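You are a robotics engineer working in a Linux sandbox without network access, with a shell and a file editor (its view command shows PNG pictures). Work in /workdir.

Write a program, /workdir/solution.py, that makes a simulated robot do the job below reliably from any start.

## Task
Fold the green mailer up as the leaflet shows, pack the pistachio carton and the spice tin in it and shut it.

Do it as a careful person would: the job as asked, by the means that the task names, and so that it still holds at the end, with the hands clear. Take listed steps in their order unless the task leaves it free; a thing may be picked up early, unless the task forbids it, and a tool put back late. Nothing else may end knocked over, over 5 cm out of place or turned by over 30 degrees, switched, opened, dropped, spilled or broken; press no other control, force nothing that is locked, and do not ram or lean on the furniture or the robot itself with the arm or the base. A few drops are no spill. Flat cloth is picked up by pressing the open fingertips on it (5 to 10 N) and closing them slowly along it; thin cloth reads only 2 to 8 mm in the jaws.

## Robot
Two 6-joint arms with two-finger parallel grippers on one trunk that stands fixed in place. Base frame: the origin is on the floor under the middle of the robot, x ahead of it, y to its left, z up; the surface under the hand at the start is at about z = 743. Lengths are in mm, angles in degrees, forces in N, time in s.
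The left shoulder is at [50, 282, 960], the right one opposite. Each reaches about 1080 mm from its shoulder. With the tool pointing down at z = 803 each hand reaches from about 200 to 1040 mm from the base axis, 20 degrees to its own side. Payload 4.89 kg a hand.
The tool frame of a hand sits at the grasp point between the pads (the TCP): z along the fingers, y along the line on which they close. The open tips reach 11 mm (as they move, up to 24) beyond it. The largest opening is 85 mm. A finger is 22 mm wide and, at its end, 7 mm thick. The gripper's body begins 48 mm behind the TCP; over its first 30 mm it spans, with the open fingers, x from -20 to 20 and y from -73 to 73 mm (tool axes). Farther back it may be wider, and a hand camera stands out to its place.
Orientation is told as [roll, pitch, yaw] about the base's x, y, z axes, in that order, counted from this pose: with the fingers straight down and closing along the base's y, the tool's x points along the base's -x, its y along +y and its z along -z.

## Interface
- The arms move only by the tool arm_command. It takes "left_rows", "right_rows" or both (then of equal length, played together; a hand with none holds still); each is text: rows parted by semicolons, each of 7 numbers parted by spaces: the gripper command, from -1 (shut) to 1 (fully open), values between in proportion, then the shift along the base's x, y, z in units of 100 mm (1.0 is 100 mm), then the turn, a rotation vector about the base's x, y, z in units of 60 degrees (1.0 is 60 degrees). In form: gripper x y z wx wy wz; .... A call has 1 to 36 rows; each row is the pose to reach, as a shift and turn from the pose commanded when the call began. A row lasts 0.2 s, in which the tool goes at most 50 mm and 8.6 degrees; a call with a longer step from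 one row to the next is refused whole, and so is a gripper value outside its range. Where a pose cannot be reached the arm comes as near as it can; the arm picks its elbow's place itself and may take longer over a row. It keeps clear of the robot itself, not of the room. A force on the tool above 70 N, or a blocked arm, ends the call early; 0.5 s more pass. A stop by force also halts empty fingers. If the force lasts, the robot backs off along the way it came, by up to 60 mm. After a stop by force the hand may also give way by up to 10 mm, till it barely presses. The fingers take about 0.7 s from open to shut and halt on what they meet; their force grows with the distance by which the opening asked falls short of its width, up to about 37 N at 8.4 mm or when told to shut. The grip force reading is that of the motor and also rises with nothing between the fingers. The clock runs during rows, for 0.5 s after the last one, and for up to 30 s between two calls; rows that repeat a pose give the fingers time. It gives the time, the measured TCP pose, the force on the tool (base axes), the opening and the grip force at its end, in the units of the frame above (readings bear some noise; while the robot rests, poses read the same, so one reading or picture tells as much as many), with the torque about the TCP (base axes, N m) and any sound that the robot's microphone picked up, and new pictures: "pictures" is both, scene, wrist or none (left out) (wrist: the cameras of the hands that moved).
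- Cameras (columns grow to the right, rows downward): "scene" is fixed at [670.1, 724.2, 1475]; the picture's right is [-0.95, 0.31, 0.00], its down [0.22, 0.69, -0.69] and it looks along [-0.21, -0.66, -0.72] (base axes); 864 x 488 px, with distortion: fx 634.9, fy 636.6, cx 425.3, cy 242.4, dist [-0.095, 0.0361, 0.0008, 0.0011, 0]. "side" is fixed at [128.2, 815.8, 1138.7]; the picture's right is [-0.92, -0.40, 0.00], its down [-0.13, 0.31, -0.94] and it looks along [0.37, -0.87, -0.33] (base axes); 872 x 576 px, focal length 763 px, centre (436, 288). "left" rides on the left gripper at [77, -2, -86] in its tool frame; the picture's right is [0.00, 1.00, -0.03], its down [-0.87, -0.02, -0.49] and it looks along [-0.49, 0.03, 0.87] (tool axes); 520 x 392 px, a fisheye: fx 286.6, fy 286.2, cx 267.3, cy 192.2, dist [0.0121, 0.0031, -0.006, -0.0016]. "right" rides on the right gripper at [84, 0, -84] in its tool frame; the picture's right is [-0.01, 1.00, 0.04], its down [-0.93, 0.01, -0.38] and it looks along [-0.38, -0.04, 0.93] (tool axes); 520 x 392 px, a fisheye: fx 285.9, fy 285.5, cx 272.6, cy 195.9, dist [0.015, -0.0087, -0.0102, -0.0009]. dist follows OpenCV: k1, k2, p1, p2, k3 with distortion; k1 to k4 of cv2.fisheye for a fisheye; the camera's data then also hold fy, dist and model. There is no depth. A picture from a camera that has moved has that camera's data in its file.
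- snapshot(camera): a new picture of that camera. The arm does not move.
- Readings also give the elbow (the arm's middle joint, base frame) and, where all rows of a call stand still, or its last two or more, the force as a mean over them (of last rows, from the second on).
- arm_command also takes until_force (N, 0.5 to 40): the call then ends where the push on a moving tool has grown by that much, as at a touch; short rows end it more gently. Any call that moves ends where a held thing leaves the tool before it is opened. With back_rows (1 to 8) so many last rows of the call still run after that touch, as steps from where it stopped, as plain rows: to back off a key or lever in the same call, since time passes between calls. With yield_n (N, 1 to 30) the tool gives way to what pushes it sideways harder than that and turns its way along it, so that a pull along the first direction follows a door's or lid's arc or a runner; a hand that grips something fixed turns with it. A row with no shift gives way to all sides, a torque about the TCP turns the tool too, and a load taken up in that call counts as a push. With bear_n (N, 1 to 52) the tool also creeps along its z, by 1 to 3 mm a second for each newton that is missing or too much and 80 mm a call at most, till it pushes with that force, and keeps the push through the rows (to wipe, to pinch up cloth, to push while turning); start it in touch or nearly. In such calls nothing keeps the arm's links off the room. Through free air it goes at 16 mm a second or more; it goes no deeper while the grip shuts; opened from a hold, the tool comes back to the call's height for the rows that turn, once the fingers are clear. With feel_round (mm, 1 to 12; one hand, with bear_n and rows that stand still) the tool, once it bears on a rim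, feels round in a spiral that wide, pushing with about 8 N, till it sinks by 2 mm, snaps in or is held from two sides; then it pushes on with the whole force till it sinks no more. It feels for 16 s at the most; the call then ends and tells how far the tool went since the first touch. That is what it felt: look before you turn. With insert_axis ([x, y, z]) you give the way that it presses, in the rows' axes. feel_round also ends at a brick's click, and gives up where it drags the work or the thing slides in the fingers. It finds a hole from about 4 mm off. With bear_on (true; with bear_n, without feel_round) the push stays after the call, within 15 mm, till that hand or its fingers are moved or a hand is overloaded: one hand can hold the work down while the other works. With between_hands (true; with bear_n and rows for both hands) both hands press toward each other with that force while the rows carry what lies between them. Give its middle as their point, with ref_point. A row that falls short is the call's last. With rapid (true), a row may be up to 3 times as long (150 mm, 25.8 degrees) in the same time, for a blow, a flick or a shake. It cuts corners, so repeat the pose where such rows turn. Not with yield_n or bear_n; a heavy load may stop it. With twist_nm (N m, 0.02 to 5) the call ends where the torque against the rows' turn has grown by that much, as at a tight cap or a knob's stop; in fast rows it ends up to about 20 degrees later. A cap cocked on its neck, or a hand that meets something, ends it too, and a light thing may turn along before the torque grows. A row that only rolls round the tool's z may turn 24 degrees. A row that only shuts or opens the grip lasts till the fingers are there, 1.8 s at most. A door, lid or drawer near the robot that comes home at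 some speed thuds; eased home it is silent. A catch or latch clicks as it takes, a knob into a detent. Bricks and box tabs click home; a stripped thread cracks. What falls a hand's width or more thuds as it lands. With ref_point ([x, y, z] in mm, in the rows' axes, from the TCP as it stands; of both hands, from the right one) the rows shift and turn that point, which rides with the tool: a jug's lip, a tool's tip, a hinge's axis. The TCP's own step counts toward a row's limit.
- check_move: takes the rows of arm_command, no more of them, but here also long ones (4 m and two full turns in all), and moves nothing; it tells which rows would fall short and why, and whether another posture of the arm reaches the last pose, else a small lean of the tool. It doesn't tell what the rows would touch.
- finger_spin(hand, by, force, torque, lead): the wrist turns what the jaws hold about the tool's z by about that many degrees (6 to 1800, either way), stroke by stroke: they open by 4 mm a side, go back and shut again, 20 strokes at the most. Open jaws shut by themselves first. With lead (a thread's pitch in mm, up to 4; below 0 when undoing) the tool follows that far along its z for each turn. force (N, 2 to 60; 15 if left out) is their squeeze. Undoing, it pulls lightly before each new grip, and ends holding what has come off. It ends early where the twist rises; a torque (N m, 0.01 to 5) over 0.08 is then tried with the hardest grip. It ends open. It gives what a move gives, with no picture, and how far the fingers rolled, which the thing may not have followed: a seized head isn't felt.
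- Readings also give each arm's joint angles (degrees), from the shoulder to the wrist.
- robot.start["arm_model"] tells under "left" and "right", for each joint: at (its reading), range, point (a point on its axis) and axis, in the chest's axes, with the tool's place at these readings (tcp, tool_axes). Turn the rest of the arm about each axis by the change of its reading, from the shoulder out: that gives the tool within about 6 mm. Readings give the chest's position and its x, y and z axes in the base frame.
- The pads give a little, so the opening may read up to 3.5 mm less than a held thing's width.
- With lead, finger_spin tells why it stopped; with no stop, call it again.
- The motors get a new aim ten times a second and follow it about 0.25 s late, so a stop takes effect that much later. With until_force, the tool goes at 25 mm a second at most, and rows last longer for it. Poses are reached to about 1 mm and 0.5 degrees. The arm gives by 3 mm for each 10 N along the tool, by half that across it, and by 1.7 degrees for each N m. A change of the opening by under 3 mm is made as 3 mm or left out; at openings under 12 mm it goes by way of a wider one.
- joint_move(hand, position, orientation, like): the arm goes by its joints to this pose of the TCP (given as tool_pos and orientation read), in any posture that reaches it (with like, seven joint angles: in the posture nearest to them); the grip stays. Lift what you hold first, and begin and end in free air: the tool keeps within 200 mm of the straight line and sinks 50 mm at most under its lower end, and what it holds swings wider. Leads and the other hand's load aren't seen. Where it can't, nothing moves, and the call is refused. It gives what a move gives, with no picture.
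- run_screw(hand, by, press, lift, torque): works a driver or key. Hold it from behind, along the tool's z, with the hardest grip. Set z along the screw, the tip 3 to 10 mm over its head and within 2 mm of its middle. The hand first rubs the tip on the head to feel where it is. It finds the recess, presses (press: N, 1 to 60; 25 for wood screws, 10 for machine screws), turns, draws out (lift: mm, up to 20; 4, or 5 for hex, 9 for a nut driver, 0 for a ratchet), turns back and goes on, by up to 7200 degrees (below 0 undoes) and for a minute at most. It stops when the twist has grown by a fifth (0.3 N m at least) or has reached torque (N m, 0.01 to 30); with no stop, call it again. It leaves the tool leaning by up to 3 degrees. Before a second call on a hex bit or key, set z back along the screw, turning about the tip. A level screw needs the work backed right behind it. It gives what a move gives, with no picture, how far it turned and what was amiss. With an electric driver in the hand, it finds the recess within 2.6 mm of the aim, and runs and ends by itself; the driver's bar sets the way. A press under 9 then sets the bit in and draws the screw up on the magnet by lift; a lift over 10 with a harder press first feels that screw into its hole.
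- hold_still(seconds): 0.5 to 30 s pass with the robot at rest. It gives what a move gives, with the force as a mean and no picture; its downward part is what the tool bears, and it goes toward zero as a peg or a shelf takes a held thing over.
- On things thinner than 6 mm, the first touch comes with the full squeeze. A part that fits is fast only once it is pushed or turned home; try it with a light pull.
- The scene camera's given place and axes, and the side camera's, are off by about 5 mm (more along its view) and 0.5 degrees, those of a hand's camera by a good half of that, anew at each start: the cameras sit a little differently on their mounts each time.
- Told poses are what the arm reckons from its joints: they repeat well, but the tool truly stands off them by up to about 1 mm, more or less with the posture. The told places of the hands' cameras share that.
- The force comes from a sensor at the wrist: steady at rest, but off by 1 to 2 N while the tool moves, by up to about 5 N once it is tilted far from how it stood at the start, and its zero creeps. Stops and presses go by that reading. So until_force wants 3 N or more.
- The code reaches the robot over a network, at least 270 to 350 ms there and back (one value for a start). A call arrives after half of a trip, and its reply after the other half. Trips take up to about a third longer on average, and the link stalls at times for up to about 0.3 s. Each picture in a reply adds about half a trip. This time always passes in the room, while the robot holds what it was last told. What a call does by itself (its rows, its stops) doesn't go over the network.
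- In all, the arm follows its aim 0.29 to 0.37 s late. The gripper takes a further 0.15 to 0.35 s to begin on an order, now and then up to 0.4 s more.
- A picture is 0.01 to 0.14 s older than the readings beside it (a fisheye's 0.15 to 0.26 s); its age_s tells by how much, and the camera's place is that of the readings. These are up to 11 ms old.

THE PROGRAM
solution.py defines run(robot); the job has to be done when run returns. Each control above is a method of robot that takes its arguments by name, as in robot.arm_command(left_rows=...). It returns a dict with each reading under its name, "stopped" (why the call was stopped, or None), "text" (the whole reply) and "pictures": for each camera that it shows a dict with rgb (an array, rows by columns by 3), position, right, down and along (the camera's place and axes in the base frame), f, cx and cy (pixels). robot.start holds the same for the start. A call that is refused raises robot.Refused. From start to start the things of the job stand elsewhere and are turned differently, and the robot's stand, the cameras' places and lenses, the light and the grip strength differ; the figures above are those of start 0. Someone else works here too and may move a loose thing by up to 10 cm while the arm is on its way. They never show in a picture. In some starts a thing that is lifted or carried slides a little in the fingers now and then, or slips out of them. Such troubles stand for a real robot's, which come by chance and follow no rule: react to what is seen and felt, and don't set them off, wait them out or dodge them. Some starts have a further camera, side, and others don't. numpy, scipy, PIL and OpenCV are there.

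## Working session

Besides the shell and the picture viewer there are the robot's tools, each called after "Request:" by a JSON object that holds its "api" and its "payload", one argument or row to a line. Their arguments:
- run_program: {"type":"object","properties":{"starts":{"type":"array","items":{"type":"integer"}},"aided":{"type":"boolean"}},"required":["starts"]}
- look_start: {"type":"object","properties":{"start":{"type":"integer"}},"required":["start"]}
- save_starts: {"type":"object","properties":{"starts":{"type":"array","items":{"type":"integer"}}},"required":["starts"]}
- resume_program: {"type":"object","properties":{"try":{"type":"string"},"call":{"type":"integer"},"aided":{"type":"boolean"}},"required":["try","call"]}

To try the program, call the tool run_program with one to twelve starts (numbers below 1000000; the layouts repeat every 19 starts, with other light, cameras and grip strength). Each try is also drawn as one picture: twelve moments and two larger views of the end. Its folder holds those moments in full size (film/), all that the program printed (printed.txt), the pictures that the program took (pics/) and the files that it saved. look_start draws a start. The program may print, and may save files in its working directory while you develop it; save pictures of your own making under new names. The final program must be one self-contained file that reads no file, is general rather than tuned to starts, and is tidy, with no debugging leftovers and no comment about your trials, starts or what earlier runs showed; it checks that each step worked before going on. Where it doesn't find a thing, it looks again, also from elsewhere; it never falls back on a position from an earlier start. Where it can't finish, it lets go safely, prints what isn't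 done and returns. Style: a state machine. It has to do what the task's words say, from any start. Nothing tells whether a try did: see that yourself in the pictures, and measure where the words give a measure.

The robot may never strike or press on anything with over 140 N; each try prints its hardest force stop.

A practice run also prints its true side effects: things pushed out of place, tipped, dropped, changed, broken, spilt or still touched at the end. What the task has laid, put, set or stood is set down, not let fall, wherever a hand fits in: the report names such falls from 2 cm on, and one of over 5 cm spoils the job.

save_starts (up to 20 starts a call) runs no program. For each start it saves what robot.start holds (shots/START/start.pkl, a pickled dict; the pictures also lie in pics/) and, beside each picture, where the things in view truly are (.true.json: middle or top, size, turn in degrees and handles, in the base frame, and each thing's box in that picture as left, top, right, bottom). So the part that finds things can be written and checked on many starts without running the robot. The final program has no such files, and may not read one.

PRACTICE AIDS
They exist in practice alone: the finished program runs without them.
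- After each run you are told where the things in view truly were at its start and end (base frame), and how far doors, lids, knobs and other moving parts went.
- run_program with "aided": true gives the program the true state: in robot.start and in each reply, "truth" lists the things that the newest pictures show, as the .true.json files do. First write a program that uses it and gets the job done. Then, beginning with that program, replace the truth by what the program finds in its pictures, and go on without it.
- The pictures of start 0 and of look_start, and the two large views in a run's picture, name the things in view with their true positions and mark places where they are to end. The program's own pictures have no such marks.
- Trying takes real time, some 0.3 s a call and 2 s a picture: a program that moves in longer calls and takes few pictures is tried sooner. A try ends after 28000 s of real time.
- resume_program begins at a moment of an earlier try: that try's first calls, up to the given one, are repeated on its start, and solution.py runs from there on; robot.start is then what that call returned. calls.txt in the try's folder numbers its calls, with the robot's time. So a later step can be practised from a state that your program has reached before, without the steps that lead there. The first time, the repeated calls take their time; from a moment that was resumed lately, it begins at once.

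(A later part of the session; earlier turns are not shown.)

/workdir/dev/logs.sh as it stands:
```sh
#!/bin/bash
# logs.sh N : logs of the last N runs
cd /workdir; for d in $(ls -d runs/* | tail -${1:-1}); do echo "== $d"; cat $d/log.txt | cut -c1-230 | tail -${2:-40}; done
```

Request:
{"api": "run_program", "payload": {
  "starts": [1,2,4,5,9,16,17,18],
  "aided": true
}}

```text
start 1: the program ran to its end; ended at 274 s after 146 calls; force stops 0; side effects: none; picture: runs/049_start1/film.png
truly, at the start (base frame, mm): green mailer middle [484.0, 28.0, 751.0], turned -85.0 degrees; pistachio carton middle [472.0, 373.0, 759.0], turned 35.0 degrees; green mailer inside top [488.0, 28.0, 753.0], turned -85.0 degrees; spice tin middle [543.0, -266.0, 758.0], turned -43.0 degrees; green mailer right inner wall middle [499.0, -163.0, 751.0], turned to 0.0 degrees (shut 90.0, open 0.0); green mailer right wall top middle [496.0, -130.0, 751.0], turned to 0.0 degrees (shut 90.0, open 0.0); green mailer right outer wall middle [494.0, -96.0, 751.0], turned to -0.0 degrees (shut 90.0, open 0.0); green mailer right back ear middle [578.0, -80.0, 751.0], turned to 0.0 degrees (shut 90.0, open 0.0); green mailer left lid wing middle [648.0, 145.0, 751.0], turned to 0.0 degrees (shut 90.0, open 0.0); mailer leaflet middle [883.0, 101.0, 882.0], turned -78.0 degrees; green mailer right front ear middle [408.0, -94.0, 751.0], turned to -0.0 degrees (shut 90.0, open 0.0); green mailer left back ear middle [560.0, 149.0, 751.0], turned to 0.0 degrees (shut 90.0, open 0.0); green mailer right lid wing middle [665.0, -63.0, 751.0], turned to 0.0 degrees (shut 90.0, open 0.0); green mailer left inner wall middle [469.0, 218.0, 751.0], turned to 0.0 degrees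 (shut 90.0, open 0.0); green mailer back wall middle [571.0, 35.0, 751.0], turned to -0.0 degrees (shut 90.0, open 0.0); green mailer left wall top middle [471.0, 185.0, 751.0], turned to 0.0 degrees (shut 90.0, open 0.0)
truly, at the end (base frame, mm): green mailer middle [443.0, 24.0, 756.0], turned -80.0 degrees; pistachio carton middle [472.0, 373.0, 759.0], turned 35.0 degrees; green mailer inside top [447.0, 24.0, 757.0], turned -80.0 degrees; spice tin middle [543.0, -266.0, 758.0], turned -43.0 degrees; green mailer right front ear middle [382.0, -103.0, 776.0], turned to 0.0 degrees (shut 90.0, open 0.0); green mailer left front ear middle [344.0, 123.0, 776.0], turned to 0.0 degrees (shut 90.0, open 0.0); green mailer right inner wall middle [475.0, -165.0, 758.0], turned to -0.0 degrees (shut 90.0, open 0.0); green mailer left inner wall middle [411.0, 212.0, 758.0], turned to -0.0 degrees (shut 90.0, open 0.0); green mailer right wall top middle [469.0, -132.0, 757.0], turned to 0.1 degrees (shut 90.0, open 0.0); green mailer left wall top middle [417.0, 179.0, 757.0], turned to 0.1 degrees (shut 90.0, open 0.0); green mailer right outer wall middle [464.0, -99.0, 757.0], turned to 1.1 degrees (shut 90.0, open 0.0); green mailer left outer wall middle [422.0, 146.0, 757.0], turned to 1.1 degrees (shut 90.0, open 0.0); green mailer front wall middle [362.0, 10.0, 777.0], turned to 26.3 degrees (shut 90.0, open 0.0); green mailer right back ear middle [546.0, -76.0, 751.0], turned to 0.4 degrees (shut 90.0, open 0.0); green mailer left back ear middle [508.0, 151.0, 751.0], turned to 0.0 degrees (shut 90.0, open 0.0); green mailer back wall middle [529.0, 38.0, 751.0], turned to 4.9 degrees (shut 90.0, open 0.0)
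truly, parts that move: green mailer right inner wall turns from 90 (shut) to 0 (open) degrees: 0 at the start, 0 to 0 on the way, -0 at the end; green mailer right wall top turns from 90 (shut) to 0 (open) degrees: 0 at the start, 0 to 0.1 on the way, 0.1 at the end; green mailer right outer wall turns from 90 (shut) to 0 (open) degrees: -0 at the start, -0 to 3.3 on the way, 1.1 at the end; green mailer right back ear turns from 90 (shut) to 0 (open) degrees: 0 at the start, 0 to 0.4 on the way, 0.4 at the end; green mailer left lid wing turns from 90 (shut) to 0 (open) degrees: 0 at the start, 0 to 0 on the way, 0 at the end; green mailer right front ear turns from 90 (shut) to 0 (open) degrees: -0 at the start, -0 to -0 on the way, 0 at the end; green mailer left back ear turns from 90 (shut) to 0 (open) degrees: 0 at the start, 0 to 0 on the way, 0 at the end; green mailer right lid wing turns from 90 (shut) to 0 (open) degrees: 0 at the start, 0 to 0.2 on the way, 0.2 at the end

start 2: the program ran to its end; ended at 984 s after 438 calls; force stops 0; side effects: none; picture: runs/049_start2/film.png
truly, at the start (base frame, mm): green mailer middle [521.0, 106.0, 741.0], turned -39.0 degrees; pistachio carton middle [414.0, 456.0, 748.0], turned 116.0 degrees; green mailer inside top [524.0, 109.0, 742.0], turned -39.0 degrees; spice tin middle [490.0, -195.0, 748.0], turned -97.0 degrees; green mailer right front ear middle [558.0, -33.0, 741.0], turned to -0.0 degrees (shut 90.0, open 0.0); green mailer left lid wing middle [548.0, 306.0, 741.0], turned to 0.0 degrees (shut 90.0, open 0.0); green mailer left back ear middle [485.0, 244.0, 741.0], turned to 0.0 degrees (shut 90.0, open 0.0); green mailer right wall top middle [645.0, 7.0, 741.0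], turned to 0.0 degrees (shut 90.0, open 0.0); green mailer right outer wall middle [618.0, 28.0, 741.0], turned to -0.0 degrees (shut 90.0, open 0.0); green mailer lid middle [629.0, 240.0, 741.0], turned to -0.0 degrees (shut 90.0, open 0.0); green mailer right inner wall middle [671.0, -14.0, 741.0], turned to 0.0 degrees (shut 90.0, open 0.0); green mailer tuck flap middle [680.0, 304.0, 741.0], turned to -0.0 degrees (shut 90.0, open 0.0); green mailer front wall middle [467.0, 38.0, 741.0], turned to 0.0 degrees (shut 90.0, open 0.0); green mailer back wall middle [576.0, 174.0, 741.0], turned to -0.0 degrees (shut 90.0, open 0.0); green mailer left outer wall middle [424.0, 183.0, 741.0], turned to -0.0 degrees (shut 90.0, open 0.0); green mailer left wall top middle [398.0, 204.0, 741.0], turned to 0.0 degrees (shut 90.0, open 0.0)
truly, at the end (base frame, mm): green mailer middle [599.0, 116.0, 741.0], turned -82.0 degrees; pistachio carton middle [598.0, 132.0, 751.0], turned -173.0 degrees; green mailer inside top [603.0, 117.0, 742.0], turned -82.0 degrees; spice tin middle [627.0, 69.0, 751.0], turned -67.0 degrees; green mailer left wall top middle [587.0, 206.0, 801.0], turned to 92.6 degrees (shut 90.0, open 0.0); green mailer right wall top middle [611.0, 27.0, 802.0], turned to 91.2 degrees (shut 90.0, open 0.0); green mailer left front ear middle [556.0, 201.0, 770.0], turned to 89.5 degrees (shut 90.0, open 0.0); green mailer right front ear middle [580.0, 23.0, 770.0], turned to 89.5 degrees (shut 90.0, open 0.0); green mailer left lid wing middle [589.0, 198.0, 777.0], turned to 89.0 degrees (shut 90.0, open 0.0); green mailer left outer wall middle [587.0, 209.0, 771.0], turned to 89.6 degrees (shut 90.0, open 0.0); green mailer right lid wing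 middle [611.0, 35.0, 777.0], turned to 89.0 degrees (shut 90.0, open 0.0); green mailer right outer wall middle [612.0, 23.0, 771.0], turned to 89.5 degrees (shut 90.0, open 0.0); green mailer left inner wall middle [588.0, 202.0, 771.0], turned to 86.7 degrees (shut 90.0, open 0.0); green mailer right inner wall middle [611.0, 30.0, 771.0], turned to 88.2 degrees (shut 90.0, open 0.0); green mailer left back ear middle [618.0, 210.0, 769.0], turned to 89.5 degrees (shut 90.0, open 0.0); green mailer right back ear middle [642.0, 31.0, 769.0], turned to 89.5 degrees (shut 90.0, open 0.0)
truly, parts that move: green mailer right front ear turns from 90 (shut) to 0 (open) degrees: -0 at the start, -3.4 to 142 on the way, 89.5 at the end; green mailer left lid wing turns from 90 (shut) to 0 (open) degrees: 0 at the start, -0.2 to 93.5 on the way, 89 at the end; green mailer left back ear turns from 90 (shut) to 0 (open) degrees: 0 at the start, -1.2 to 137.9 on the way, 89.5 at the end; green mailer right wall top turns from 90 (shut) to 0 (open) degrees: 0 at the start, -0.2 to 92.4 on the way, 91.2 at the end; green mailer right outer wall turns from 90 (shut) to 0 (open) degrees: -0 at the start, -0.1 to 90.4 on the way, 89.5 at the end; green mailer lid turns from 90 (shut) to 0 (open) degrees: -0 at the start, -1.5 to 91.3 on the way, 91.3 at the end; green mailer right inner wall turns from 90 (shut) to 0 (open) degrees: 0 at the start, 0 to 112.6 on the way, 88.2 at the end; green mailer tuck flap turns from 90 (shut) to 0 (open) degrees: -0 at the start, -0 to 113.3 on the way, 88.3 at the end

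start 4: the program ran to its end; ended at 383 s after 179 calls; force stops 0; side effects: mailer left inner is still touched; picture: runs/049_start4/film.png
truly, at the start (base frame, mm): green mailer middle [524.0, -68.0, 743.0], turned -113.0 degrees; pistachio carton middle [527.0, 344.0, 750.0], turned 158.0 degrees; green mailer inside top [527.0, -69.0, 745.0], turned -113.0 degrees; spice tin middle [580.0, -315.0, 751.0], turned -94.0 degrees; green mailer right lid wing middle [642.0, -232.0, 743.0], turned to 0.0 degrees (shut 90.0, open 0.0); green mailer right back ear middle [557.0, -207.0, 743.0], turned to 0.0 degrees (shut 90.0, open 0.0); green mailer lid middle [682.0, -136.0, 743.0], turned to -0.0 degrees (shut 90.0, open 0.0); green mailer back wall middle [604.0, -102.0, 743.0], turned to -0.0 degrees (shut 90.0, open 0.0); green mailer right outer wall middle [475.0, -182.0, 743.0], turned to -0.0 degrees (shut 90.0, open 0.0); green mailer right wall top middle [462.0, -213.0, 743.0], turned to 0.0 degrees (shut 90.0, open 0.0); green mailer right inner wall middle [449.0, -244.0, 743.0], turned to 0.0 degrees (shut 90.0, open 0.0); green mailer tuck flap middle [757.0, -168.0, 743.0], turned to -0.0 degrees (shut 90.0, open 0.0); green mailer left inner wall middle [599.0, 108.0, 743.0], turned to 0.0 degrees (shut 90.0, open 0.0); green mailer left wall top middle [586.0, 77.0, 743.0], turned to 0.0 degrees (shut 90.0, open 0.0); green mailer right front ear middle [400.0, -140.0, 743.0], turned to -0.0 degrees (shut 90.0, open 0.0); green mailer left front ear middle [490.0, 71.0, 743.0], turned to -0.0 degrees (shut 90.0, open 0.0)
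truly, at the end (base frame, mm): green mailer middle [607.0, -65.0, 743.0], turned -87.0 degrees; pistachio carton middle [527.0, 344.0, 750.0], turned 158.0 degrees; green mailer inside top [611.0, -65.0, 745.0], turned -87.0 degrees; spice tin middle [557.0, -379.0, 751.0], turned -142.0 degrees; green mailer left inner wall middle [599.0, 126.0, 743.0], turned to 0.0 degrees (shut 90.0, open 0.0); green mailer left wall top middle [600.0, 93.0, 743.0], turned to -0.0 degrees (shut 90.0, open 0.0); green mailer left outer wall middle [602.0, 59.0, 743.0], turned to -0.0 degrees (shut 90.0, open 0.0); green mailer left front ear middle [536.0, 47.0, 771.0], turned to -1.0 degrees (shut 90.0, open 0.0); green mailer left back ear middle [673.0, 53.0, 769.0], turned to -1.1 degrees (shut 90.0, open 0.0); green mailer right lid wing middle [723.0, -164.0, 846.0], turned to 0.1 degrees (shut 90.0, open 0.0); green mailer right back ear middle [683.0, -176.0, 769.0], turned to -1.1 degrees (shut 90.0, open 0.0); green mailer left lid wing middle [714.0, 45.0, 846.0], turned to 0.0 degrees (shut 90.0, open 0.0); green mailer right inner wall middle [616.0, -256.0, 743.0], turned to 0.2 degrees (shut 90.0, open 0.0); green mailer right wall top middle [614.0, -222.0, 743.0], turned to 0.1 degrees (shut 90.0, open 0.0); green mailer right outer wall middle [613.0, -189.0, 743.0], turned to 0.0 degrees (shut 90.0, open 0.0); green mailer front wall middle [541.0, -68.0, 772.0], turned to 71.7 degrees (shut 90.0, open 0.0)
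truly, parts that move: green mailer right lid wing turns from 90 (shut) to 0 (open) degrees: 0 at the start, 0 to 0.1 on the way, 0.1 at the end; green mailer right back ear turns from 90 (shut) to 0 (open) degrees: 0 at the start, -1.1 to 0.1 on the way, -1.1 at the end; green mailer lid turns from 90 (shut) to 0 (open) degrees: -0 at the start, -0 to 10.4 on the way, 0.3 at the end; green mailer back wall turns from 90 (shut) to 0 (open) degrees: -0 at the start, -0 to 135.1 on the way, 62 at the end; green mailer right outer wall turns from 90 (shut) to 0 (open) degrees: -0 at the start, -0 to 2.9 on the way, 0 at the end; green mailer right wall top turns from 90 (shut) to 0 (open) degrees: 0 at the start, -0.2 to 0.1 on the way, 0.1 at the end; green mailer right inner wall turns from 90 (shut) to 0 (open) degrees: 0 at the start, 0 to 0.2 on the way, 0.2 at the end; green mailer tuck flap turns from 90 (shut) to 0 (open) degrees: -0 at the start, -0 to 2.5 on the way, 1.5 at the end

start 5: the program ran to its end; ended at 976 s after 415 calls; force stops 1, the hardest at 79 N; side effects: none; picture: runs/049_start5/film.png
truly, at the start (base frame, mm): green mailer middle [651.0, -68.0, 738.0], turned -60.0 degrees; pistachio carton middle [579.0, 325.0, 745.0], turned -102.0 degrees; green mailer inside top [655.0, -66.0, 739.0], turned -60.0 degrees; spice tin middle [668.0, -313.0, 745.0], turned -85.0 degrees; green mailer left inner wall middle [555.0, 97.0, 738.0], turned to 0.0 degrees (shut 90.0, open 0.0); green mailer left wall top middle [572.0, 68.0, 738.0], turned to 0.0 degrees (shut 90.0, open 0.0); green mailer left back ear middle [667.0, 74.0, 738.0], turned to 0.0 degrees (shut 90.0, open 0.0); green mailer left lid wing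 middle [748.0, 109.0, 738.0], turned to 0.0 degrees (shut 90.0, open 0.0); green mailer left outer wall middle [589.0, 39.0, 738.0], turned to -0.0 degrees (shut 90.0, open 0.0); green mailer right front ear middle [635.0, -211.0, 738.0], turned to -0.0 degrees (shut 90.0, open 0.0); green mailer left front ear middle [519.0, -12.0, 738.0], turned to -0.0 degrees (shut 90.0, open 0.0); green mailer right inner wall middle [747.0, -234.0, 738.0], turned to 0.0 degrees (shut 90.0, open 0.0); green mailer right wall top middle [730.0, -205.0, 738.0], turned to 0.0 degrees (shut 90.0, open 0.0); green mailer back wall middle [726.0, -25.0, 738.0], turned to -0.0 degrees (shut 90.0, open 0.0); green mailer right outer wall middle [713.0, -176.0, 738.0], turned to -0.0 degrees (shut 90.0, open 0.0); green mailer lid middle [800.0, 18.0, 738.0], turned to -0.0 degrees (shut 90.0, open 0.0)
truly, at the end (base frame, mm): green mailer middle [632.0, -36.0, 738.0], turned -83.0 degrees; pistachio carton middle [579.0, 325.0, 745.0], turned -102.0 degrees; green mailer inside top [636.0, -36.0, 739.0], turned -83.0 degrees; spice tin middle [713.0, -373.0, 745.0], turned -140.0 degrees; green mailer right inner wall middle [645.0, -141.0, 808.0], turned to 50.7 degrees (shut 90.0, open 0.0); green mailer right wall top middle [649.0, -166.0, 789.0], turned to 46.5 degrees (shut 90.0, open 0.0); green mailer left lid wing middle [677.0, 75.0, 855.0], turned to 0.0 degrees (shut 90.0, open 0.0); green mailer right front ear middle [612.0, -131.0, 768.0], turned to 86.0 degrees (shut 90.0, open 0.0); green mailer right lid wing middle [704.0, -132.0, 855.0], turned to -0.4 degrees (shut 90.0, open 0.0); green mailer right outer wall middle [646.0, -148.0, 762.0], turned to 51.2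 degrees (shut 90.0, open 0.0); green mailer left wall top middle [620.0, 53.0, 799.0], turned to 92.7 degrees (shut 90.0, open 0.0); green mailer right back ear middle [675.0, -123.0, 768.0], turned to 85.9 degrees (shut 90.0, open 0.0); green mailer tuck flap middle [692.0, -29.0, 936.0], turned to 1.2 degrees (shut 90.0, open 0.0); green mailer lid middle [690.0, -29.0, 854.0], turned to -0.8 degrees (shut 90.0, open 0.0); green mailer left inner wall middle [621.0, 49.0, 769.0], turned to 86.7 degrees (shut 90.0, open 0.0); green mailer left outer wall middle [620.0, 56.0, 769.0], turned to 89.5 degrees (shut 90.0, open 0.0)
truly, parts that move: green mailer left inner wall turns from 90 (shut) to 0 (open) degrees: 0 at the start, 0 to 109.4 on the way, 86.7 at the end; green mailer left wall top turns from 90 (shut) to 0 (open) degrees: 0 at the start, -0.2 to 93.9 on the way, 92.7 at the end; green mailer left back ear turns from 90 (shut) to 0 (open) degrees: 0 at the start, -1.2 to 138.5 on the way, 89.5 at the end; green mailer left lid wing turns from 90 (shut) to 0 (open) degrees: 0 at the start, 0 to 0 on the way, 0 at the end; green mailer left outer wall turns from 90 (shut) to 0 (open) degrees: -0 at the start, -0 to 94.4 on the way, 89.5 at the end; green mailer right front ear turns from 90 (shut) to 0 (open) degrees: -0 at the start, -2.3 to 142.1 on the way, 86 at the end; green mailer left front ear turns from 90 (shut) to 0 (open) degrees: -0 at the start, -2.3 to 141.7 on the way, 89.5 at the end; green mailer right inner wall turns from 90 (shut) to 0 (open) degrees: 0 at the start, 0 to 96.5 on the way, 50.7 at the end

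start 9: the program ran to its end; ended at 1030 s after 459 calls; force stops 0; side effects: none; picture: runs/049_start9/film.png
truly, at the start (base frame, mm): green mailer middle [445.0, -56.0, 748.0], turned -73.0 degrees; pistachio carton middle [420.0, 210.0, 755.0], turned -23.0 degrees; green mailer inside top [448.0, -55.0, 750.0], turned -73.0 degrees; spice tin middle [411.0, -323.0, 756.0], turned -85.0 degrees; green mailer left lid wing middle [579.0, 94.0, 748.0], turned to 0.0 degrees (shut 90.0, open 0.0); green mailer left back ear middle [493.0, 79.0, 748.0], turned to 0.0 degrees (shut 90.0, open 0.0); green mailer left inner wall middle [388.0, 126.0, 748.0], turned to 0.0 degrees (shut 90.0, open 0.0); green mailer left wall top middle [398.0, 94.0, 748.0], turned to 0.0 degrees (shut 90.0, open 0.0); green mailer lid middle [609.0, -6.0, 748.0], turned to -0.0 degrees (shut 90.0, open 0.0); green mailer tuck flap middle [687.0, 18.0, 748.0], turned to -0.0 degrees (shut 90.0, open 0.0); green mailer left outer wall middle [408.0, 62.0, 748.0], turned to -0.0 degrees (shut 90.0, open 0.0); mailer leaflet middle [841.0, -86.0, 879.0], turned -83.0 degrees; green mailer back wall middle [528.0, -31.0, 748.0], turned to -0.0 degrees (shut 90.0, open 0.0); green mailer right inner wall middle [501.0, -239.0, 748.0], turned to 0.0 degrees (shut 90.0, open 0.0); press base middle [959.0, -474.0, 874.0], turned -88.0 degrees; green mailer right lid wing middle [641.0, -105.0, 748.0], turned to 0.0 degrees (shut 90.0, open 0.0)
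truly, at the end (base frame, mm): green mailer middle [575.0, -57.0, 748.0], turned -90.0 degrees; pistachio carton middle [576.0, -40.0, 758.0], turned 0.0 degrees; green mailer inside top [579.0, -57.0, 750.0], turned -90.0 degrees; spice tin middle [591.0, -104.0, 759.0], turned -44.0 degrees; green mailer right wall top middle [575.0, -147.0, 809.0], turned to 92.7 degrees (shut 90.0, open 0.0); green mailer left wall top middle [574.0, 33.0, 809.0], turned to 91.8 degrees (shut 90.0, open 0.0); green mailer right front ear middle [543.0, -147.0, 778.0], turned to 89.5 degrees (shut 90.0, open 0.0); green mailer left front ear middle [542.0, 33.0, 778.0], turned to 89.5 degrees (shut 90.0, open 0.0); green mailer right lid wing middle [576.0, -139.0, 784.0], turned to 89.0 degrees (shut 90.0, open 0.0); green mailer right outer wall middle [575.0, -150.0, 779.0], turned to 89.6 degrees (shut 90.0, open 0.0); green mailer left lid wing middle [575.0, 25.0, 784.0], turned to 89.0 degrees (shut 90.0, open 0.0); green mailer left outer wall middle [574.0, 37.0, 779.0], turned to 89.6 degrees (shut 90.0, open 0.0); green mailer right inner wall middle [575.0, -143.0, 779.0], turned to 86.6 degrees (shut 90.0, open 0.0); green mailer left inner wall middle [574.0, 29.0, 779.0], turned to 87.5 degrees (shut 90.0, open 0.0); green mailer right back ear middle [606.0, -147.0, 777.0], turned to 89.5 degrees (shut 90.0, open 0.0); green mailer left back ear middle [605.0, 33.0, 777.0], turned to 89.5 degrees (shut 90.0, open 0.0)
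truly, parts that move: green mailer left lid wing turns from 90 (shut) to 0 (open) degrees: 0 at the start, 0 to 94.1 on the way, 89 at the end; green mailer left back ear turns from 90 (shut) to 0 (open) degrees: 0 at the start, -1.1 to 138.1 on the way, 89.5 at the end; green mailer left inner wall turns from 90 (shut) to 0 (open) degrees: 0 at the start, 0 to 110.1 on the way, 87.5 at the end; green mailer left wall top turns from 90 (shut) to 0 (open) degrees: 0 at the start, -0.1 to 93.1 on the way, 91.8 at the end; green mailer lid turns from 90 (shut) to 0 (open) degrees: -0 at the start, -1.7 to 91.3 on the way, 91.3 at the end; green mailer tuck flap turns from 90 (shut) to 0 (open) degrees: -0 at the start, -0 to 112 on the way, 88.3 at the end; green mailer left outer wall turns from 90 (shut) to 0 (open) degrees: -0 at the start, -0 to 92.2 on the way, 89.6 at the end; green mailer back wall turns from 90 (shut) to 0 (open) degrees: -0 at the start, -0 to 135.2 on the way, 91.3 at the end

start 16: the program ran to its end; ended at 973 s after 443 calls; force stops 0; side effects: none; picture: runs/049_start16/film.png
truly, at the start (base frame, mm): green mailer middle [526.0, -151.0, 750.0], turned -119.0 degrees; pistachio carton middle [536.0, 160.0, 757.0], turned -110.0 degrees; green mailer inside top [530.0, -152.0, 752.0], turned -119.0 degrees; spice tin middle [481.0, -437.0, 757.0], turned -83.0 degrees; green mailer left inner wall middle [618.0, 17.0, 750.0], turned to 0.0 degrees (shut 90.0, open 0.0); green mailer left wall top middle [602.0, -12.0, 750.0], turned to 0.0 degrees (shut 90.0, open 0.0); green mailer right lid wing middle [627.0, -326.0, 750.0], turned to 0.0 degrees (shut 90.0, open 0.0); green mailer left outer wall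 middle [586.0, -42.0, 750.0], turned to -0.0 degrees (shut 90.0, open 0.0); green mailer right back ear middle [546.0, -293.0, 750.0], turned to 0.0 degrees (shut 90.0, open 0.0); green mailer left front ear middle [507.0, -9.0, 750.0], turned to -0.0 degrees (shut 90.0, open 0.0); green mailer left back ear middle [657.0, -91.0, 750.0], turned to 0.0 degrees (shut 90.0, open 0.0); green mailer right wall top middle [450.0, -289.0, 750.0], turned to 0.0 degrees (shut 90.0, open 0.0); green mailer right inner wall middle [434.0, -318.0, 750.0], turned to 0.0 degrees (shut 90.0, open 0.0); green mailer right outer wall middle [466.0, -259.0, 750.0], turned to -0.0 degrees (shut 90.0, open 0.0); green mailer lid middle [677.0, -234.0, 750.0], turned to -0.0 degrees (shut 90.0, open 0.0); green mailer back wall middle [603.0, -193.0, 750.0], turned to -0.0 degrees (shut 90.0, open 0.0)
truly, at the end (base frame, mm): green mailer middle [619.0, -176.0, 750.0], turned -92.0 degrees; pistachio carton middle [621.0, -160.0, 760.0], turned -3.0 degrees; green mailer inside top [623.0, -176.0, 752.0], turned -92.0 degrees; spice tin middle [636.0, -223.0, 760.0], turned -87.0 degrees; green mailer left wall top middle [623.0, -86.0, 811.0], turned to 89.9 degrees (shut 90.0, open 0.0); green mailer right wall top middle [615.0, -266.0, 811.0], turned to 91.8 degrees (shut 90.0, open 0.0); green mailer left front ear middle [591.0, -84.0, 780.0], turned to 89.5 degrees (shut 90.0, open 0.0); green mailer right front ear middle [583.0, -265.0, 780.0], turned to 89.5 degrees (shut 90.0, open 0.0); green mailer left lid wing middle [623.0, -94.0, 786.0], turned to 89.0 degrees (shut 90.0, open 0.0); green mailer left outer wall middle [623.0, -82.0, 781.0], turned to 89.5 degrees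 (shut 90.0, open 0.0); green mailer right lid wing middle [616.0, -258.0, 786.0], turned to 89.0 degrees (shut 90.0, open 0.0); green mailer right outer wall middle [615.0, -269.0, 781.0], turned to 89.6 degrees (shut 90.0, open 0.0); green mailer left inner wall middle [622.0, -90.0, 781.0], turned to 89.5 degrees (shut 90.0, open 0.0); green mailer right inner wall middle [615.0, -262.0, 781.0], turned to 87.5 degrees (shut 90.0, open 0.0); green mailer left back ear middle [654.0, -87.0, 779.0], turned to 89.5 degrees (shut 90.0, open 0.0); green mailer right back ear middle [646.0, -267.0, 779.0], turned to 89.5 degrees (shut 90.0, open 0.0)
truly, parts that move: green mailer left inner wall turns from 90 (shut) to 0 (open) degrees: 0 at the start, 0 to 112.6 on the way, 89.5 at the end; green mailer left wall top turns from 90 (shut) to 0 (open) degrees: 0 at the start, -0.1 to 90.7 on the way, 89.9 at the end; green mailer right lid wing turns from 90 (shut) to 0 (open) degrees: 0 at the start, -0.3 to 93.7 on the way, 89 at the end; green mailer left outer wall turns from 90 (shut) to 0 (open) degrees: -0 at the start, -0 to 92.3 on the way, 89.5 at the end; green mailer right back ear turns from 90 (shut) to 0 (open) degrees: 0 at the start, -1.2 to 137.1 on the way, 89.5 at the end; green mailer left front ear turns from 90 (shut) to 0 (open) degrees: -0 at the start, -3.6 to 143.8 on the way, 89.5 at the end; green mailer left back ear turns from 90 (shut) to 0 (open) degrees: 0 at the start, -1.2 to 137.2 on the way, 89.5 at the end; green mailer right wall top turns from 90 (shut) to 0 (open) degrees: 0 at the start, -0.2 to 93 on the way, 91.8 at the end

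start 17: the program ran to its end; ended at 974 s after 446 calls; force stops 0; side effects: none; picture: runs/049_start17/film.png
truly, at the start (base frame, mm): green mailer middle [474.0, -129.0, 735.0], turned -111.0 degrees; pistachio carton middle [567.0, 176.0, 741.0], turned 74.0 degrees; green mailer inside top [478.0, -130.0, 736.0], turned -111.0 degrees; spice tin middle [457.0, -425.0, 742.0], turned -116.0 degrees; green mailer left inner wall middle [544.0, 49.0, 735.0], turned to 0.0 degrees (shut 90.0, open 0.0); green mailer left wall top middle [532.0, 18.0, 735.0], turned to 0.0 degrees (shut 90.0, open 0.0); green mailer left outer wall middle [519.0, -13.0, 735.0], turned to -0.0 degrees (shut 90.0, open 0.0); green mailer right lid wing middle [597.0, -289.0, 735.0], turned to 0.0 degrees (shut 90.0, open 0.0); green mailer left front ear middle [436.0, 10.0, 735.0], turned to -0.0 degrees (shut 90.0, open 0.0); green mailer left back ear middle [596.0, -53.0, 735.0], turned to 0.0 degrees (shut 90.0, open 0.0); green mailer right back ear middle [512.0, -267.0, 735.0], turned to 0.0 degrees (shut 90.0, open 0.0); green mailer right inner wall middle [404.0, -307.0, 735.0], turned to 0.0 degrees (shut 90.0, open 0.0); green mailer right wall top middle [417.0, -276.0, 735.0], turned to 0.0 degrees (shut 90.0, open 0.0); green mailer left lid wing middle [673.0, -95.0, 735.0], turned to 0.0 degrees (shut 90.0, open 0.0); green mailer right outer wall middle [429.0, -244.0, 735.0], turned to -0.0 degrees (shut 90.0, open 0.0); green mailer front wall middle [393.0, -97.0, 735.0], turned to 0.0 degrees (shut 90.0, open 0.0)
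truly, at the end (base frame, mm): green mailer middle [620.0, -157.0, 735.0], turned -94.0 degrees; pistachio carton middle [623.0, -141.0, 744.0], turned 176.0 degrees; green mailer inside top [624.0, -157.0, 736.0], turned -94.0 degrees; spice tin middle [633.0, -204.0, 745.0], turned -87.0 degrees; green mailer left wall top middle [625.0, -67.0, 796.0], turned to 91.4 degrees (shut 90.0, open 0.0); green mailer right wall top middle [614.0, -247.0, 796.0], turned to 92.7 degrees (shut 90.0, open 0.0); green mailer right front ear middle [582.0, -245.0, 764.0], turned to 89.5 degrees (shut 90.0, open 0.0); green mailer left front ear middle [593.0, -65.0, 764.0], turned to 89.5 degrees (shut 90.0, open 0.0); green mailer left lid wing middle [625.0, -75.0, 771.0], turned to 89.0 degrees (shut 90.0, open 0.0); green mailer left outer wall middle [625.0, -64.0, 765.0], turned to 89.5 degrees (shut 90.0, open 0.0); green mailer right lid wing middle [615.0, -239.0, 771.0], turned to 89.0 degrees (shut 90.0, open 0.0); green mailer right outer wall middle [614.0, -250.0, 765.0], turned to 89.6 degrees (shut 90.0, open 0.0); green mailer left inner wall middle [625.0, -71.0, 766.0], turned to 88.0 degrees (shut 90.0, open 0.0); green mailer right inner wall middle [614.0, -243.0, 765.0], turned to 86.7 degrees (shut 90.0, open 0.0); green mailer left back ear middle [656.0, -69.0, 763.0], turned to 89.5 degrees (shut 90.0, open 0.0); green mailer right back ear middle [645.0, -249.0, 763.0], turned to 89.5 degrees (shut 90.0, open 0.0)
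truly, parts that move: green mailer left inner wall turns from 90 (shut) to 0 (open) degrees: 0 at the start, 0 to 111.2 on the way, 88 at the end; green mailer left wall top turns from 90 (shut) to 0 (open) degrees: 0 at the start, -0.1 to 92.6 on the way, 91.4 at the end; green mailer left outer wall turns from 90 (shut) to 0 (open) degrees: -0 at the start, -0 to 91.1 on the way, 89.5 at the end; green mailer right lid wing turns from 90 (shut) to 0 (open) degrees: 0 at the start, -0.3 to 94.3 on the way, 89 at the end; green mailer left front ear turns from 90 (shut) to 0 (open) degrees: -0 at the start, -3.8 to 142.5 on the way, 89.5 at the end; green mailer left back ear turns from 90 (shut) to 0 (open) degrees: 0 at the start, -1.1 to 138.6 on the way, 89.5 at the end; green mailer right back ear turns from 90 (shut) to 0 (open) degrees: 0 at the start, -1.1 to 137.6 on the way, 89.5 at the end; green mailer right inner wall turns from 90 (shut) to 0 (open) degrees: 0 at the start, 0 to 107 on the way, 86.7 at the end

start 18: the program ran to its end; ended at 910 s after 428 calls; force stops 0; side effects: none; picture: runs/049_start18/film.png
truly, at the start (base frame, mm): green mailer middle [559.0, -179.0, 750.0], turned -49.0 degrees; pistachio carton middle [595.0, 188.0, 757.0], turned -132.0 degrees; green mailer inside top [562.0, -176.0, 751.0], turned -49.0 degrees; spice tin middle [558.0, -390.0, 757.0], turned -99.0 degrees; green mailer right front ear middle [570.0, -322.0, 750.0], turned to -0.0 degrees (shut 90.0, open 0.0); green mailer left lid wing middle [622.0, 13.0, 750.0], turned to 0.0 degrees (shut 90.0, open 0.0); green mailer left back ear middle [549.0, -36.0, 750.0], turned to 0.0 degrees (shut 90.0, open 0.0); green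 mailer front wall middle [494.0, -236.0, 750.0], turned to 0.0 degrees (shut 90.0, open 0.0); green mailer left inner wall middle [434.0, -34.0, 750.0], turned to 0.0 degrees (shut 90.0, open 0.0); green mailer left wall top middle [456.0, -60.0, 750.0], turned to 0.0 degrees (shut 90.0, open 0.0); green mailer right outer wall middle [640.0, -273.0, 750.0], turned to -0.0 degrees (shut 90.0, open 0.0); green mailer right wall top middle [663.0, -298.0, 750.0], turned to 0.0 degrees (shut 90.0, open 0.0); green mailer left outer wall middle [478.0, -85.0, 750.0], turned to -0.0 degrees (shut 90.0, open 0.0); green mailer right inner wall middle [684.0, -324.0, 750.0], turned to 0.0 degrees (shut 90.0, open 0.0); green mailer lid middle [690.0, -66.0, 750.0], turned to -0.0 degrees (shut 90.0, open 0.0); green mailer tuck flap middle [752.0, -13.0, 750.0], turned to -0.0 degrees (shut 90.0, open 0.0)
truly, at the end (base frame, mm): green mailer middle [616.0, -189.0, 750.0], turned -88.0 degrees; pistachio carton middle [617.0, -173.0, 760.0], turned 1.0 degrees; green mailer inside top [620.0, -189.0, 751.0], turned -88.0 degrees; spice tin middle [635.0, -234.0, 760.0], turned -126.0 degrees; green mailer left wall top middle [614.0, -99.0, 811.0], turned to 91.8 degrees (shut 90.0, open 0.0); green mailer right wall top middle [618.0, -279.0, 811.0], turned to 92.0 degrees (shut 90.0, open 0.0); green mailer right front ear middle [586.0, -280.0, 779.0], turned to 89.5 degrees (shut 90.0, open 0.0); green mailer left front ear middle [582.0, -100.0, 779.0], turned to 89.5 degrees (shut 90.0, open 0.0); green mailer left lid wing middle [614.0, -106.0, 786.0], turned to 89.0 degrees (shut 90.0, open 0.0); green mailer right lid wing middle [619.0, -271.0, 786.0], turned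 to 89.0 degrees (shut 90.0, open 0.0); green mailer left outer wall middle [614.0, -95.0, 780.0], turned to 89.5 degrees (shut 90.0, open 0.0); green mailer right outer wall middle [618.0, -282.0, 780.0], turned to 89.6 degrees (shut 90.0, open 0.0); green mailer left inner wall middle [614.0, -102.0, 781.0], turned to 87.6 degrees (shut 90.0, open 0.0); green mailer right inner wall middle [618.0, -275.0, 780.0], turned to 87.4 degrees (shut 90.0, open 0.0); green mailer left back ear middle [644.0, -98.0, 778.0], turned to 89.5 degrees (shut 90.0, open 0.0); green mailer right back ear middle [649.0, -278.0, 778.0], turned to 89.5 degrees (shut 90.0, open 0.0)
truly, parts that move: green mailer right front ear turns from 90 (shut) to 0 (open) degrees: -0 at the start, -2.8 to 142.3 on the way, 89.5 at the end; green mailer left lid wing turns from 90 (shut) to 0 (open) degrees: 0 at the start, -0.5 to 92.8 on the way, 89 at the end; green mailer left back ear turns from 90 (shut) to 0 (open) degrees: 0 at the start, -1.1 to 136.8 on the way, 89.5 at the end; green mailer front wall turns from 90 (shut) to 0 (open) degrees: 0 at the start, 0 to 138.3 on the way, 89.2 at the end; green mailer left inner wall turns from 90 (shut) to 0 (open) degrees: 0 at the start, 0 to 110.9 on the way, 87.6 at the end; green mailer left wall top turns from 90 (shut) to 0 (open) degrees: 0 at the start, -0.2 to 92.9 on the way, 91.8 at the end; green mailer right outer wall turns from 90 (shut) to 0 (open) degrees: -0 at the start, -0 to 90.4 on the way, 89.6 at the end; green mailer right wall top turns from 90 (shut) to 0 (open) degrees: 0 at the start, -0.2 to 93.2 on the way, 92 at the end
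```

```bash
cd /workdir && dev/logs.sh 8 199 | grep -E '==|!!|can:|Error'
```

```text
== runs/049_start1
@72 !! crease walls: the back wall is not creased
@97 !! crease walls: the back wall is not creased
@122 !! crease walls: the back wall is not creased
@146 !! crease walls: the back wall is not creased
== runs/049_start16
@443 !! The mailer is folded, packed and shut.
== runs/049_start17
@446 !! The mailer is folded, packed and shut.
== runs/049_start18
@428 !! The mailer is folded, packed and shut.
== runs/049_start2
@438 !! The mailer is folded, packed and shut.
== runs/049_start4
@149 !! fold ears: stopped in row 12 (right hand): the arm was blocked; the commanded pose is now the measured one
@159 !! fold ears: stopped in row 12 (right hand): the arm was blocked (forearm on something outside); the commanded pose is now the measured one
@169 !! fold ears: stopped in row 12 (right hand): the arm was blocked; the commanded pose is now the measured one
@179 !! fold ears: stopped in row 12 (right hand): the arm was blocked; the commanded pose is now the measured one
== runs/049_start5
@310 !! tuck right side: stopped in row 9 (left hand): the force on the tool passed its limit at 79 N (the readings are from after the stop); the commanded pose is now the measured one
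@329 !! tuck right side: the side wall does not stand
@372 !! tuck right side: the tabs did not click home
@415 !! tuck right side: the tabs did not click home
== runs/049_start9
@459 !! The mailer is folded, packed and shut.
```

```bash
cd /workdir && cat runs/049_start1/log.txt | cut -c1-200; python3 dev/show.py 49/1 45:75
```

```text
@25 find mailer m0.99 err 0.6 -0.0 -0.3 y-0.1
edge -80.0 198.0
  pista 0.76 at [-347.   16.] err [1. 1.] -1
  spice 0.73 at [295.  33.] err [-2.  2.] -0
@36 square blank m0.99 err 0.6 0.0 -0.3 y-0.1
@72 crease walls m0.98 err 0.8 0.1 -0.3 y0.1 tip=2? F=23(27!) B=5 Lid=1?
@72 !! crease walls: the back wall is not creased
@78 crease walls m0.98 err 0.6 -0.1 -0.3 y0.1 tip=1? F=23(27!) B=5 Lid=2?
@97 crease walls m0.99 err 0.5 -0.0 -0.3 y0.2 tip=5? F=23(26!) B=-0(5!) Lid=1?
@97 !! crease walls: the back wall is not creased
@103 crease walls m0.98 err 0.5 0.0 -0.3 y0.2 tip=5? F=23(26!) B=-0(5!) Lid=1?
@122 crease walls m0.99 err 0.6 -0.2 -0.3 y-0.1 tip=5? F=23(26!) B=-0(5!) Lid=1?
@122 !! crease walls: the back wall is not creased
@128 crease walls m0.99 err 0.7 -0.1 -0.3 y-0.1 tip=5? F=23 B=-0(5!) Lid=1?
@146 crease walls m0.99 err 1.3 0.1 -0.3 y-0.2 tip=5? F=23 B=-0(5!) Lid=1?
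@146 !! crease walls: the back wall is not creased
rss 304 cpu 19
52 crease_front_wall<crease_walls L(27,-150,69 g0 F-1,1,0 ) R(19,83,31 g0 F0,0,0 )  M(-2,0,0,3)
55 hold<crease_front_wall R(22,15,8 g0 F9,-6,31 pad-/floor:-1)  M(-2,0,0,0)
69 park<look L(-185,-60,255 g85 F0,1,0 ) R(185,-60,255 g85 F0,0,0 )  M(-1,3,0,1)
73 park<let_go L(-185,-59,255 g85 F0,1,0 ) R(185,-60,255 g85 F0,0,0 )  M(-1,0,0,1)
```

```bash
cd /workdir && cat runs/049_start4/log.txt | cut -c1-200; python3 dev/show.py 49/4 140:150; grep -E "edge|move away" runs/048_start4/log.txt
```

```text
@26 find mailer m0.98 err -0.7 -0.9 -0.5 y0.1
edge -87.0 162.0
  pista 0.67 at [-381. -158.] err [-1.  2.] 1
  spice 0.78 at [204. 148.] err [0. 3.] 0
  spice 0.61 at [210. 147.] err [-3. -3.] 0
  spice 0.44 at [242. 124.] err [-37. -23.] 0
  spice 0.74 at [209. 147.] err [-3. -2.] 0
@55 square blank m0.99 err -0.9 -1.0 -0.5 y0.1
@67 square blank m0.99 err -1.1 -0.2 -0.5 y0.2
@102 crease walls m0.96 err -1.0 -0.4 -0.5 y0.2 tip=0? F=19(27!) B=18? Lid=0?
@127 fold walls m1.00 err -0.6 0.3 -0.5 y0.3 tip=-0? F=68? B=66? Lid=3? eFL=2(-1!) eFR=3(-1!)
  pista 0.56 at [-416.   22.] err [2. 6.] 1
  pista 0.76 at [-411.   19.] err [-1.  2.] 1
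  spice 0.72 at [296.  19.] err [-3. 18.] 0
@145 move away m0.91 err -0.8 0.2 -0.5 y0.3 eFL=3(-1!) eFR=4(-1!)
@149 !! fold ears: stopped in row 12 (right hand): the arm was blocked; the commanded pose is now the measured one
@155 fold ears m0.96 err -0.8 -0.0 -0.5 y0.2 F=69? B=61? eFL=67(-1!) eBL=-1 eFR=-3 eBR=-2
@159 !! fold ears: stopped in row 12 (right hand): the arm was blocked (forearm on something outside); the commanded pose is now the measured one
@165 fold ears m0.95 err -0.6 0.0 -0.5 y0.3 F=69? B=61? eFL=71(-1!) eBL=-1 eFR=-3 eBR=-2
@169 !! fold ears: stopped in row 12 (right hand): the arm was blocked; the commanded pose is now the measured one
@175 fold ears m0.96 err -1.2 0.2 -0.5 y-0.0 F=69? B=61? eFL=73(-1!) eBL=-1 iL=3(0!) eFR=-2 eBR=-2
@179 !! fold ears: stopped in row 12 (right hand): the arm was blocked; the commanded pose is now the measured one
rss 304 cpu 23
140 slide<bring_to_workplace L(-125,93,3 g0 F-1,-4,9 pad+/oL:-1) R(125,96,4 g0 F1,-5,11 pad-/oR:-0) B=62 F=72 T=2 M(1,83,1,0)
141  L(-126,0,13 g0 F0,0,0 ) R(125,0,13 g0 F0,0,0 )  M(1,-13,0,0)
146 hold_side_panel<fold_ears L(-188,0,13 g56 F0,0,-1 )  M(1,-1,0,0)
149 fold_ears<fold_ears R(188,72,141 g0 F1,1,0 )  the right forearm leant on something, up to 47 N stopped in row 12 (right hand): the arm was blocked; the commanded pose is 
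150 park<let_go L(-185,-60,253 g85 F0,0,-1 ) R(185,-60,255 g85 F1,0,1 )  M(1,0,0,0) the right forearm leant on something, up to 6 N
edge -87.0 162.0 0.23
```

```bash
cd /workdir && ALL=1 python3 dev/show.py 49/1 37:53;  ALL=1 python3 dev/show.py 49/1 79:93; echo; ALL=1 python3 dev/show.py 49/17 30:70 | grep -E "crease_back" ; cat dev/prylog.py
```

```text
37 crease_back_wall<crease_walls R(22,84,17 g0 F0,1,1 )  M(-1,0,0,0)
38 hold<crease_back_wall R(21,84,8 g0 F7,-2,26 pad-/B:-1) 
39  R(21,84,8 g0 F8,-4,31 pad-/B:-1) 
40 pry<crease_back_wall L(27,-133,8 g0 F1,0,0 ) 
41  L(28,-131,0 g0 F-1,-2,8 pad+/table:0) 
42  L(27,-124,1 g0 F0,-6,4 pad+/F:-2 pad+/table:0) 
43  L(27,-123,1 g0 F0,-7,4 pad+/F:-2 pad+/table:0) 
44  L(27,-123,1 g0 F-1,-10,4 pad+/F:-2 pad+/table:1) 
45  L(27,-122,11 g0 F-1,-7,-1 ) B=3 M(-2,1,0,3)
46  L(27,-121,23 g0 F-1,-6,0 ) B=6 F=3 M(-1,2,0,6)
47  L(27,-117,40 g0 F-1,-8,0 ) B=11 oR=2 F=5 M(-1,3,0,11)
48  L(27,-110,63 g0 F-1,-6,1 ) B=19 F=7 M(-1,4,0,19)
49  L(27,-97,90 g0 F-1,-5,0 ) B=28 M(-1,8,0,28)
50  L(28,-52,139 g0 F0,0,0 ) B=4 F=0 M(-2,1,0,4)
51  L(27,-126,69 g0 F0,0,1 ) 
52 crease_front_wall<crease_walls L(27,-150,69 g0 F-1,1,0 ) R(19,83,31 g0 F0,0,0 )  M(-2,0,0,3)
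53  R(22,20,34 g0 F0,1,1 ) 
79 crease_back_wall<crease_walls R(22,84,16 g0 F0,1,1 ) B=6 F=27 M(-1,0,0,1)
80 hold<crease_back_wall R(22,84,8 g0 F9,-6,27 pad-/B:-3)  M(-1,0,0,7)
81 pry<crease_back_wall L(28,-133,8 g0 F0,0,1 ) 
82  L(28,-132,0 g0 F-1,-3,9 pad-/table:0) B=5 M(-1,0,0,5)
83  L(28,-123,0 g0 F0,-6,4 plate+/F:-1 pad-/table:0) B=3 M(-1,0,0,3)
84  L(27,-123,0 g0 F0,-6,4 plate+/F:0 pad-/table:0) F=29 M(-1,1,0,2)
85  L(28,-121,1 g0 F-1,-6,4 plate+/F:-0 pad-/table:0) B=1 F=33 M(-1,1,0,1)
86  L(27,-121,1 g0 F0,-6,3 plate+/F:-0 pad-/table:0) 
87  L(27,-120,0 g0 F0,-6,4 plate+/F:-0 pad-/table:0) F=35 M(-1,1,0,0)
88  L(27,-119,0 g0 F1,-8,3 plate+/F:-0 pad-/table:0) F=36
89  L(28,-117,12 g0 F-1,-2,0 plate+/F:-2) B=4 M(-1,1,0,4)
90  L(28,-115,22 g0 F0,0,0 plate+/F:-5) B=8 oR=2 F=32 M(-1,2,0,8)
91  L(28,-111,40 g0 F0,0,0 ) B=12 F=31 M(-1,2,0,12)
92  L(28,-105,61 g0 F0,-1,0 ) B=17 M(-1,4,0,17)
93  L(27,-92,88 g0 F1,0,0 ) B=5 F=26 M(-1,1,0,5)

56 crease_back_wall<crease_walls R(22,85,17 g0 F-1,2,0 )  M(0,0,0,0)
57 hold<crease_back_wall R(21,85,8 g0 F4,-3,26 pad-/B:-1)  M(-1,0,0,0)
58 pry<crease_back_wall L(28,-133,8 g0 F-1,0,0 ) 
import sys,pickle,glob; sys.path.insert(0,'/workdir/dev'); import geo,show,numpy as np
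from scipy.spatial.transform import Rotation
for k in sys.argv[1:]:
    d=show.rundir(k); rec=pickle.load(open(d+'/rec.pkl','rb')); A={}; print(d); line=''
    for r in rec:
        T=r['truth']; rep=r['rep']; o,yaw=r['frame']; R=geo.rot(geo.Z,yaw)
        for n,kk in show.SHORT.items():
            if n in T: A[kk]=T[n]['now']
        if not r['tag'].startswith('pry') or not r['hands']:
            if line: print(line); line=''
            continue
        h=r['hands'][0]; n='left' if h<0 else 'right'; s='L' if h<0 else 'R'
        Q=Rotation.from_euler('xyz',rep[n+'_orientation'],degrees=True).as_matrix()@np.diag([-1.,1,-1]); p=R.T@(np.array(rep[n+'_tool_pos'])+Q[:,2]*geo.ext(rep[n+'_grip_width'])-o); F=R.T@rep[n+'_wrist_force']
        S=lambda a:np.sin(np.radians(a)); C=lambda a:np.cos(np.radians(a))
        if 'side' in r['tag']:
            a=np.cumsum([A.get(q+s,0) for q in 'oti']); z=1.5+61.1*S(a[0])+6.8*S(a[1])+60*S(a[2])-1.5*C(a[2]); a=a[2]; f=F[0]*h
        elif 'front' in r['tag']: a=A.get('F',0); z=1.5+60.5*S(a)-1.5*C(a); f=-F[1]
        else:
            t=T.get('green mailer',{}).get('tilt',np.nan); a=t+A.get('F',0); z=1.5+113*S(t)+60.5*S(a)-1.5*C(a); f=-F[1]
        if not line: line='%d %s %s:'%(r['n'],s,r['tag'][4:16])
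        line+=' [%.0f° %.1f F%.0f,%.0f]'%(a,p[2]-z,f,F[2])
```

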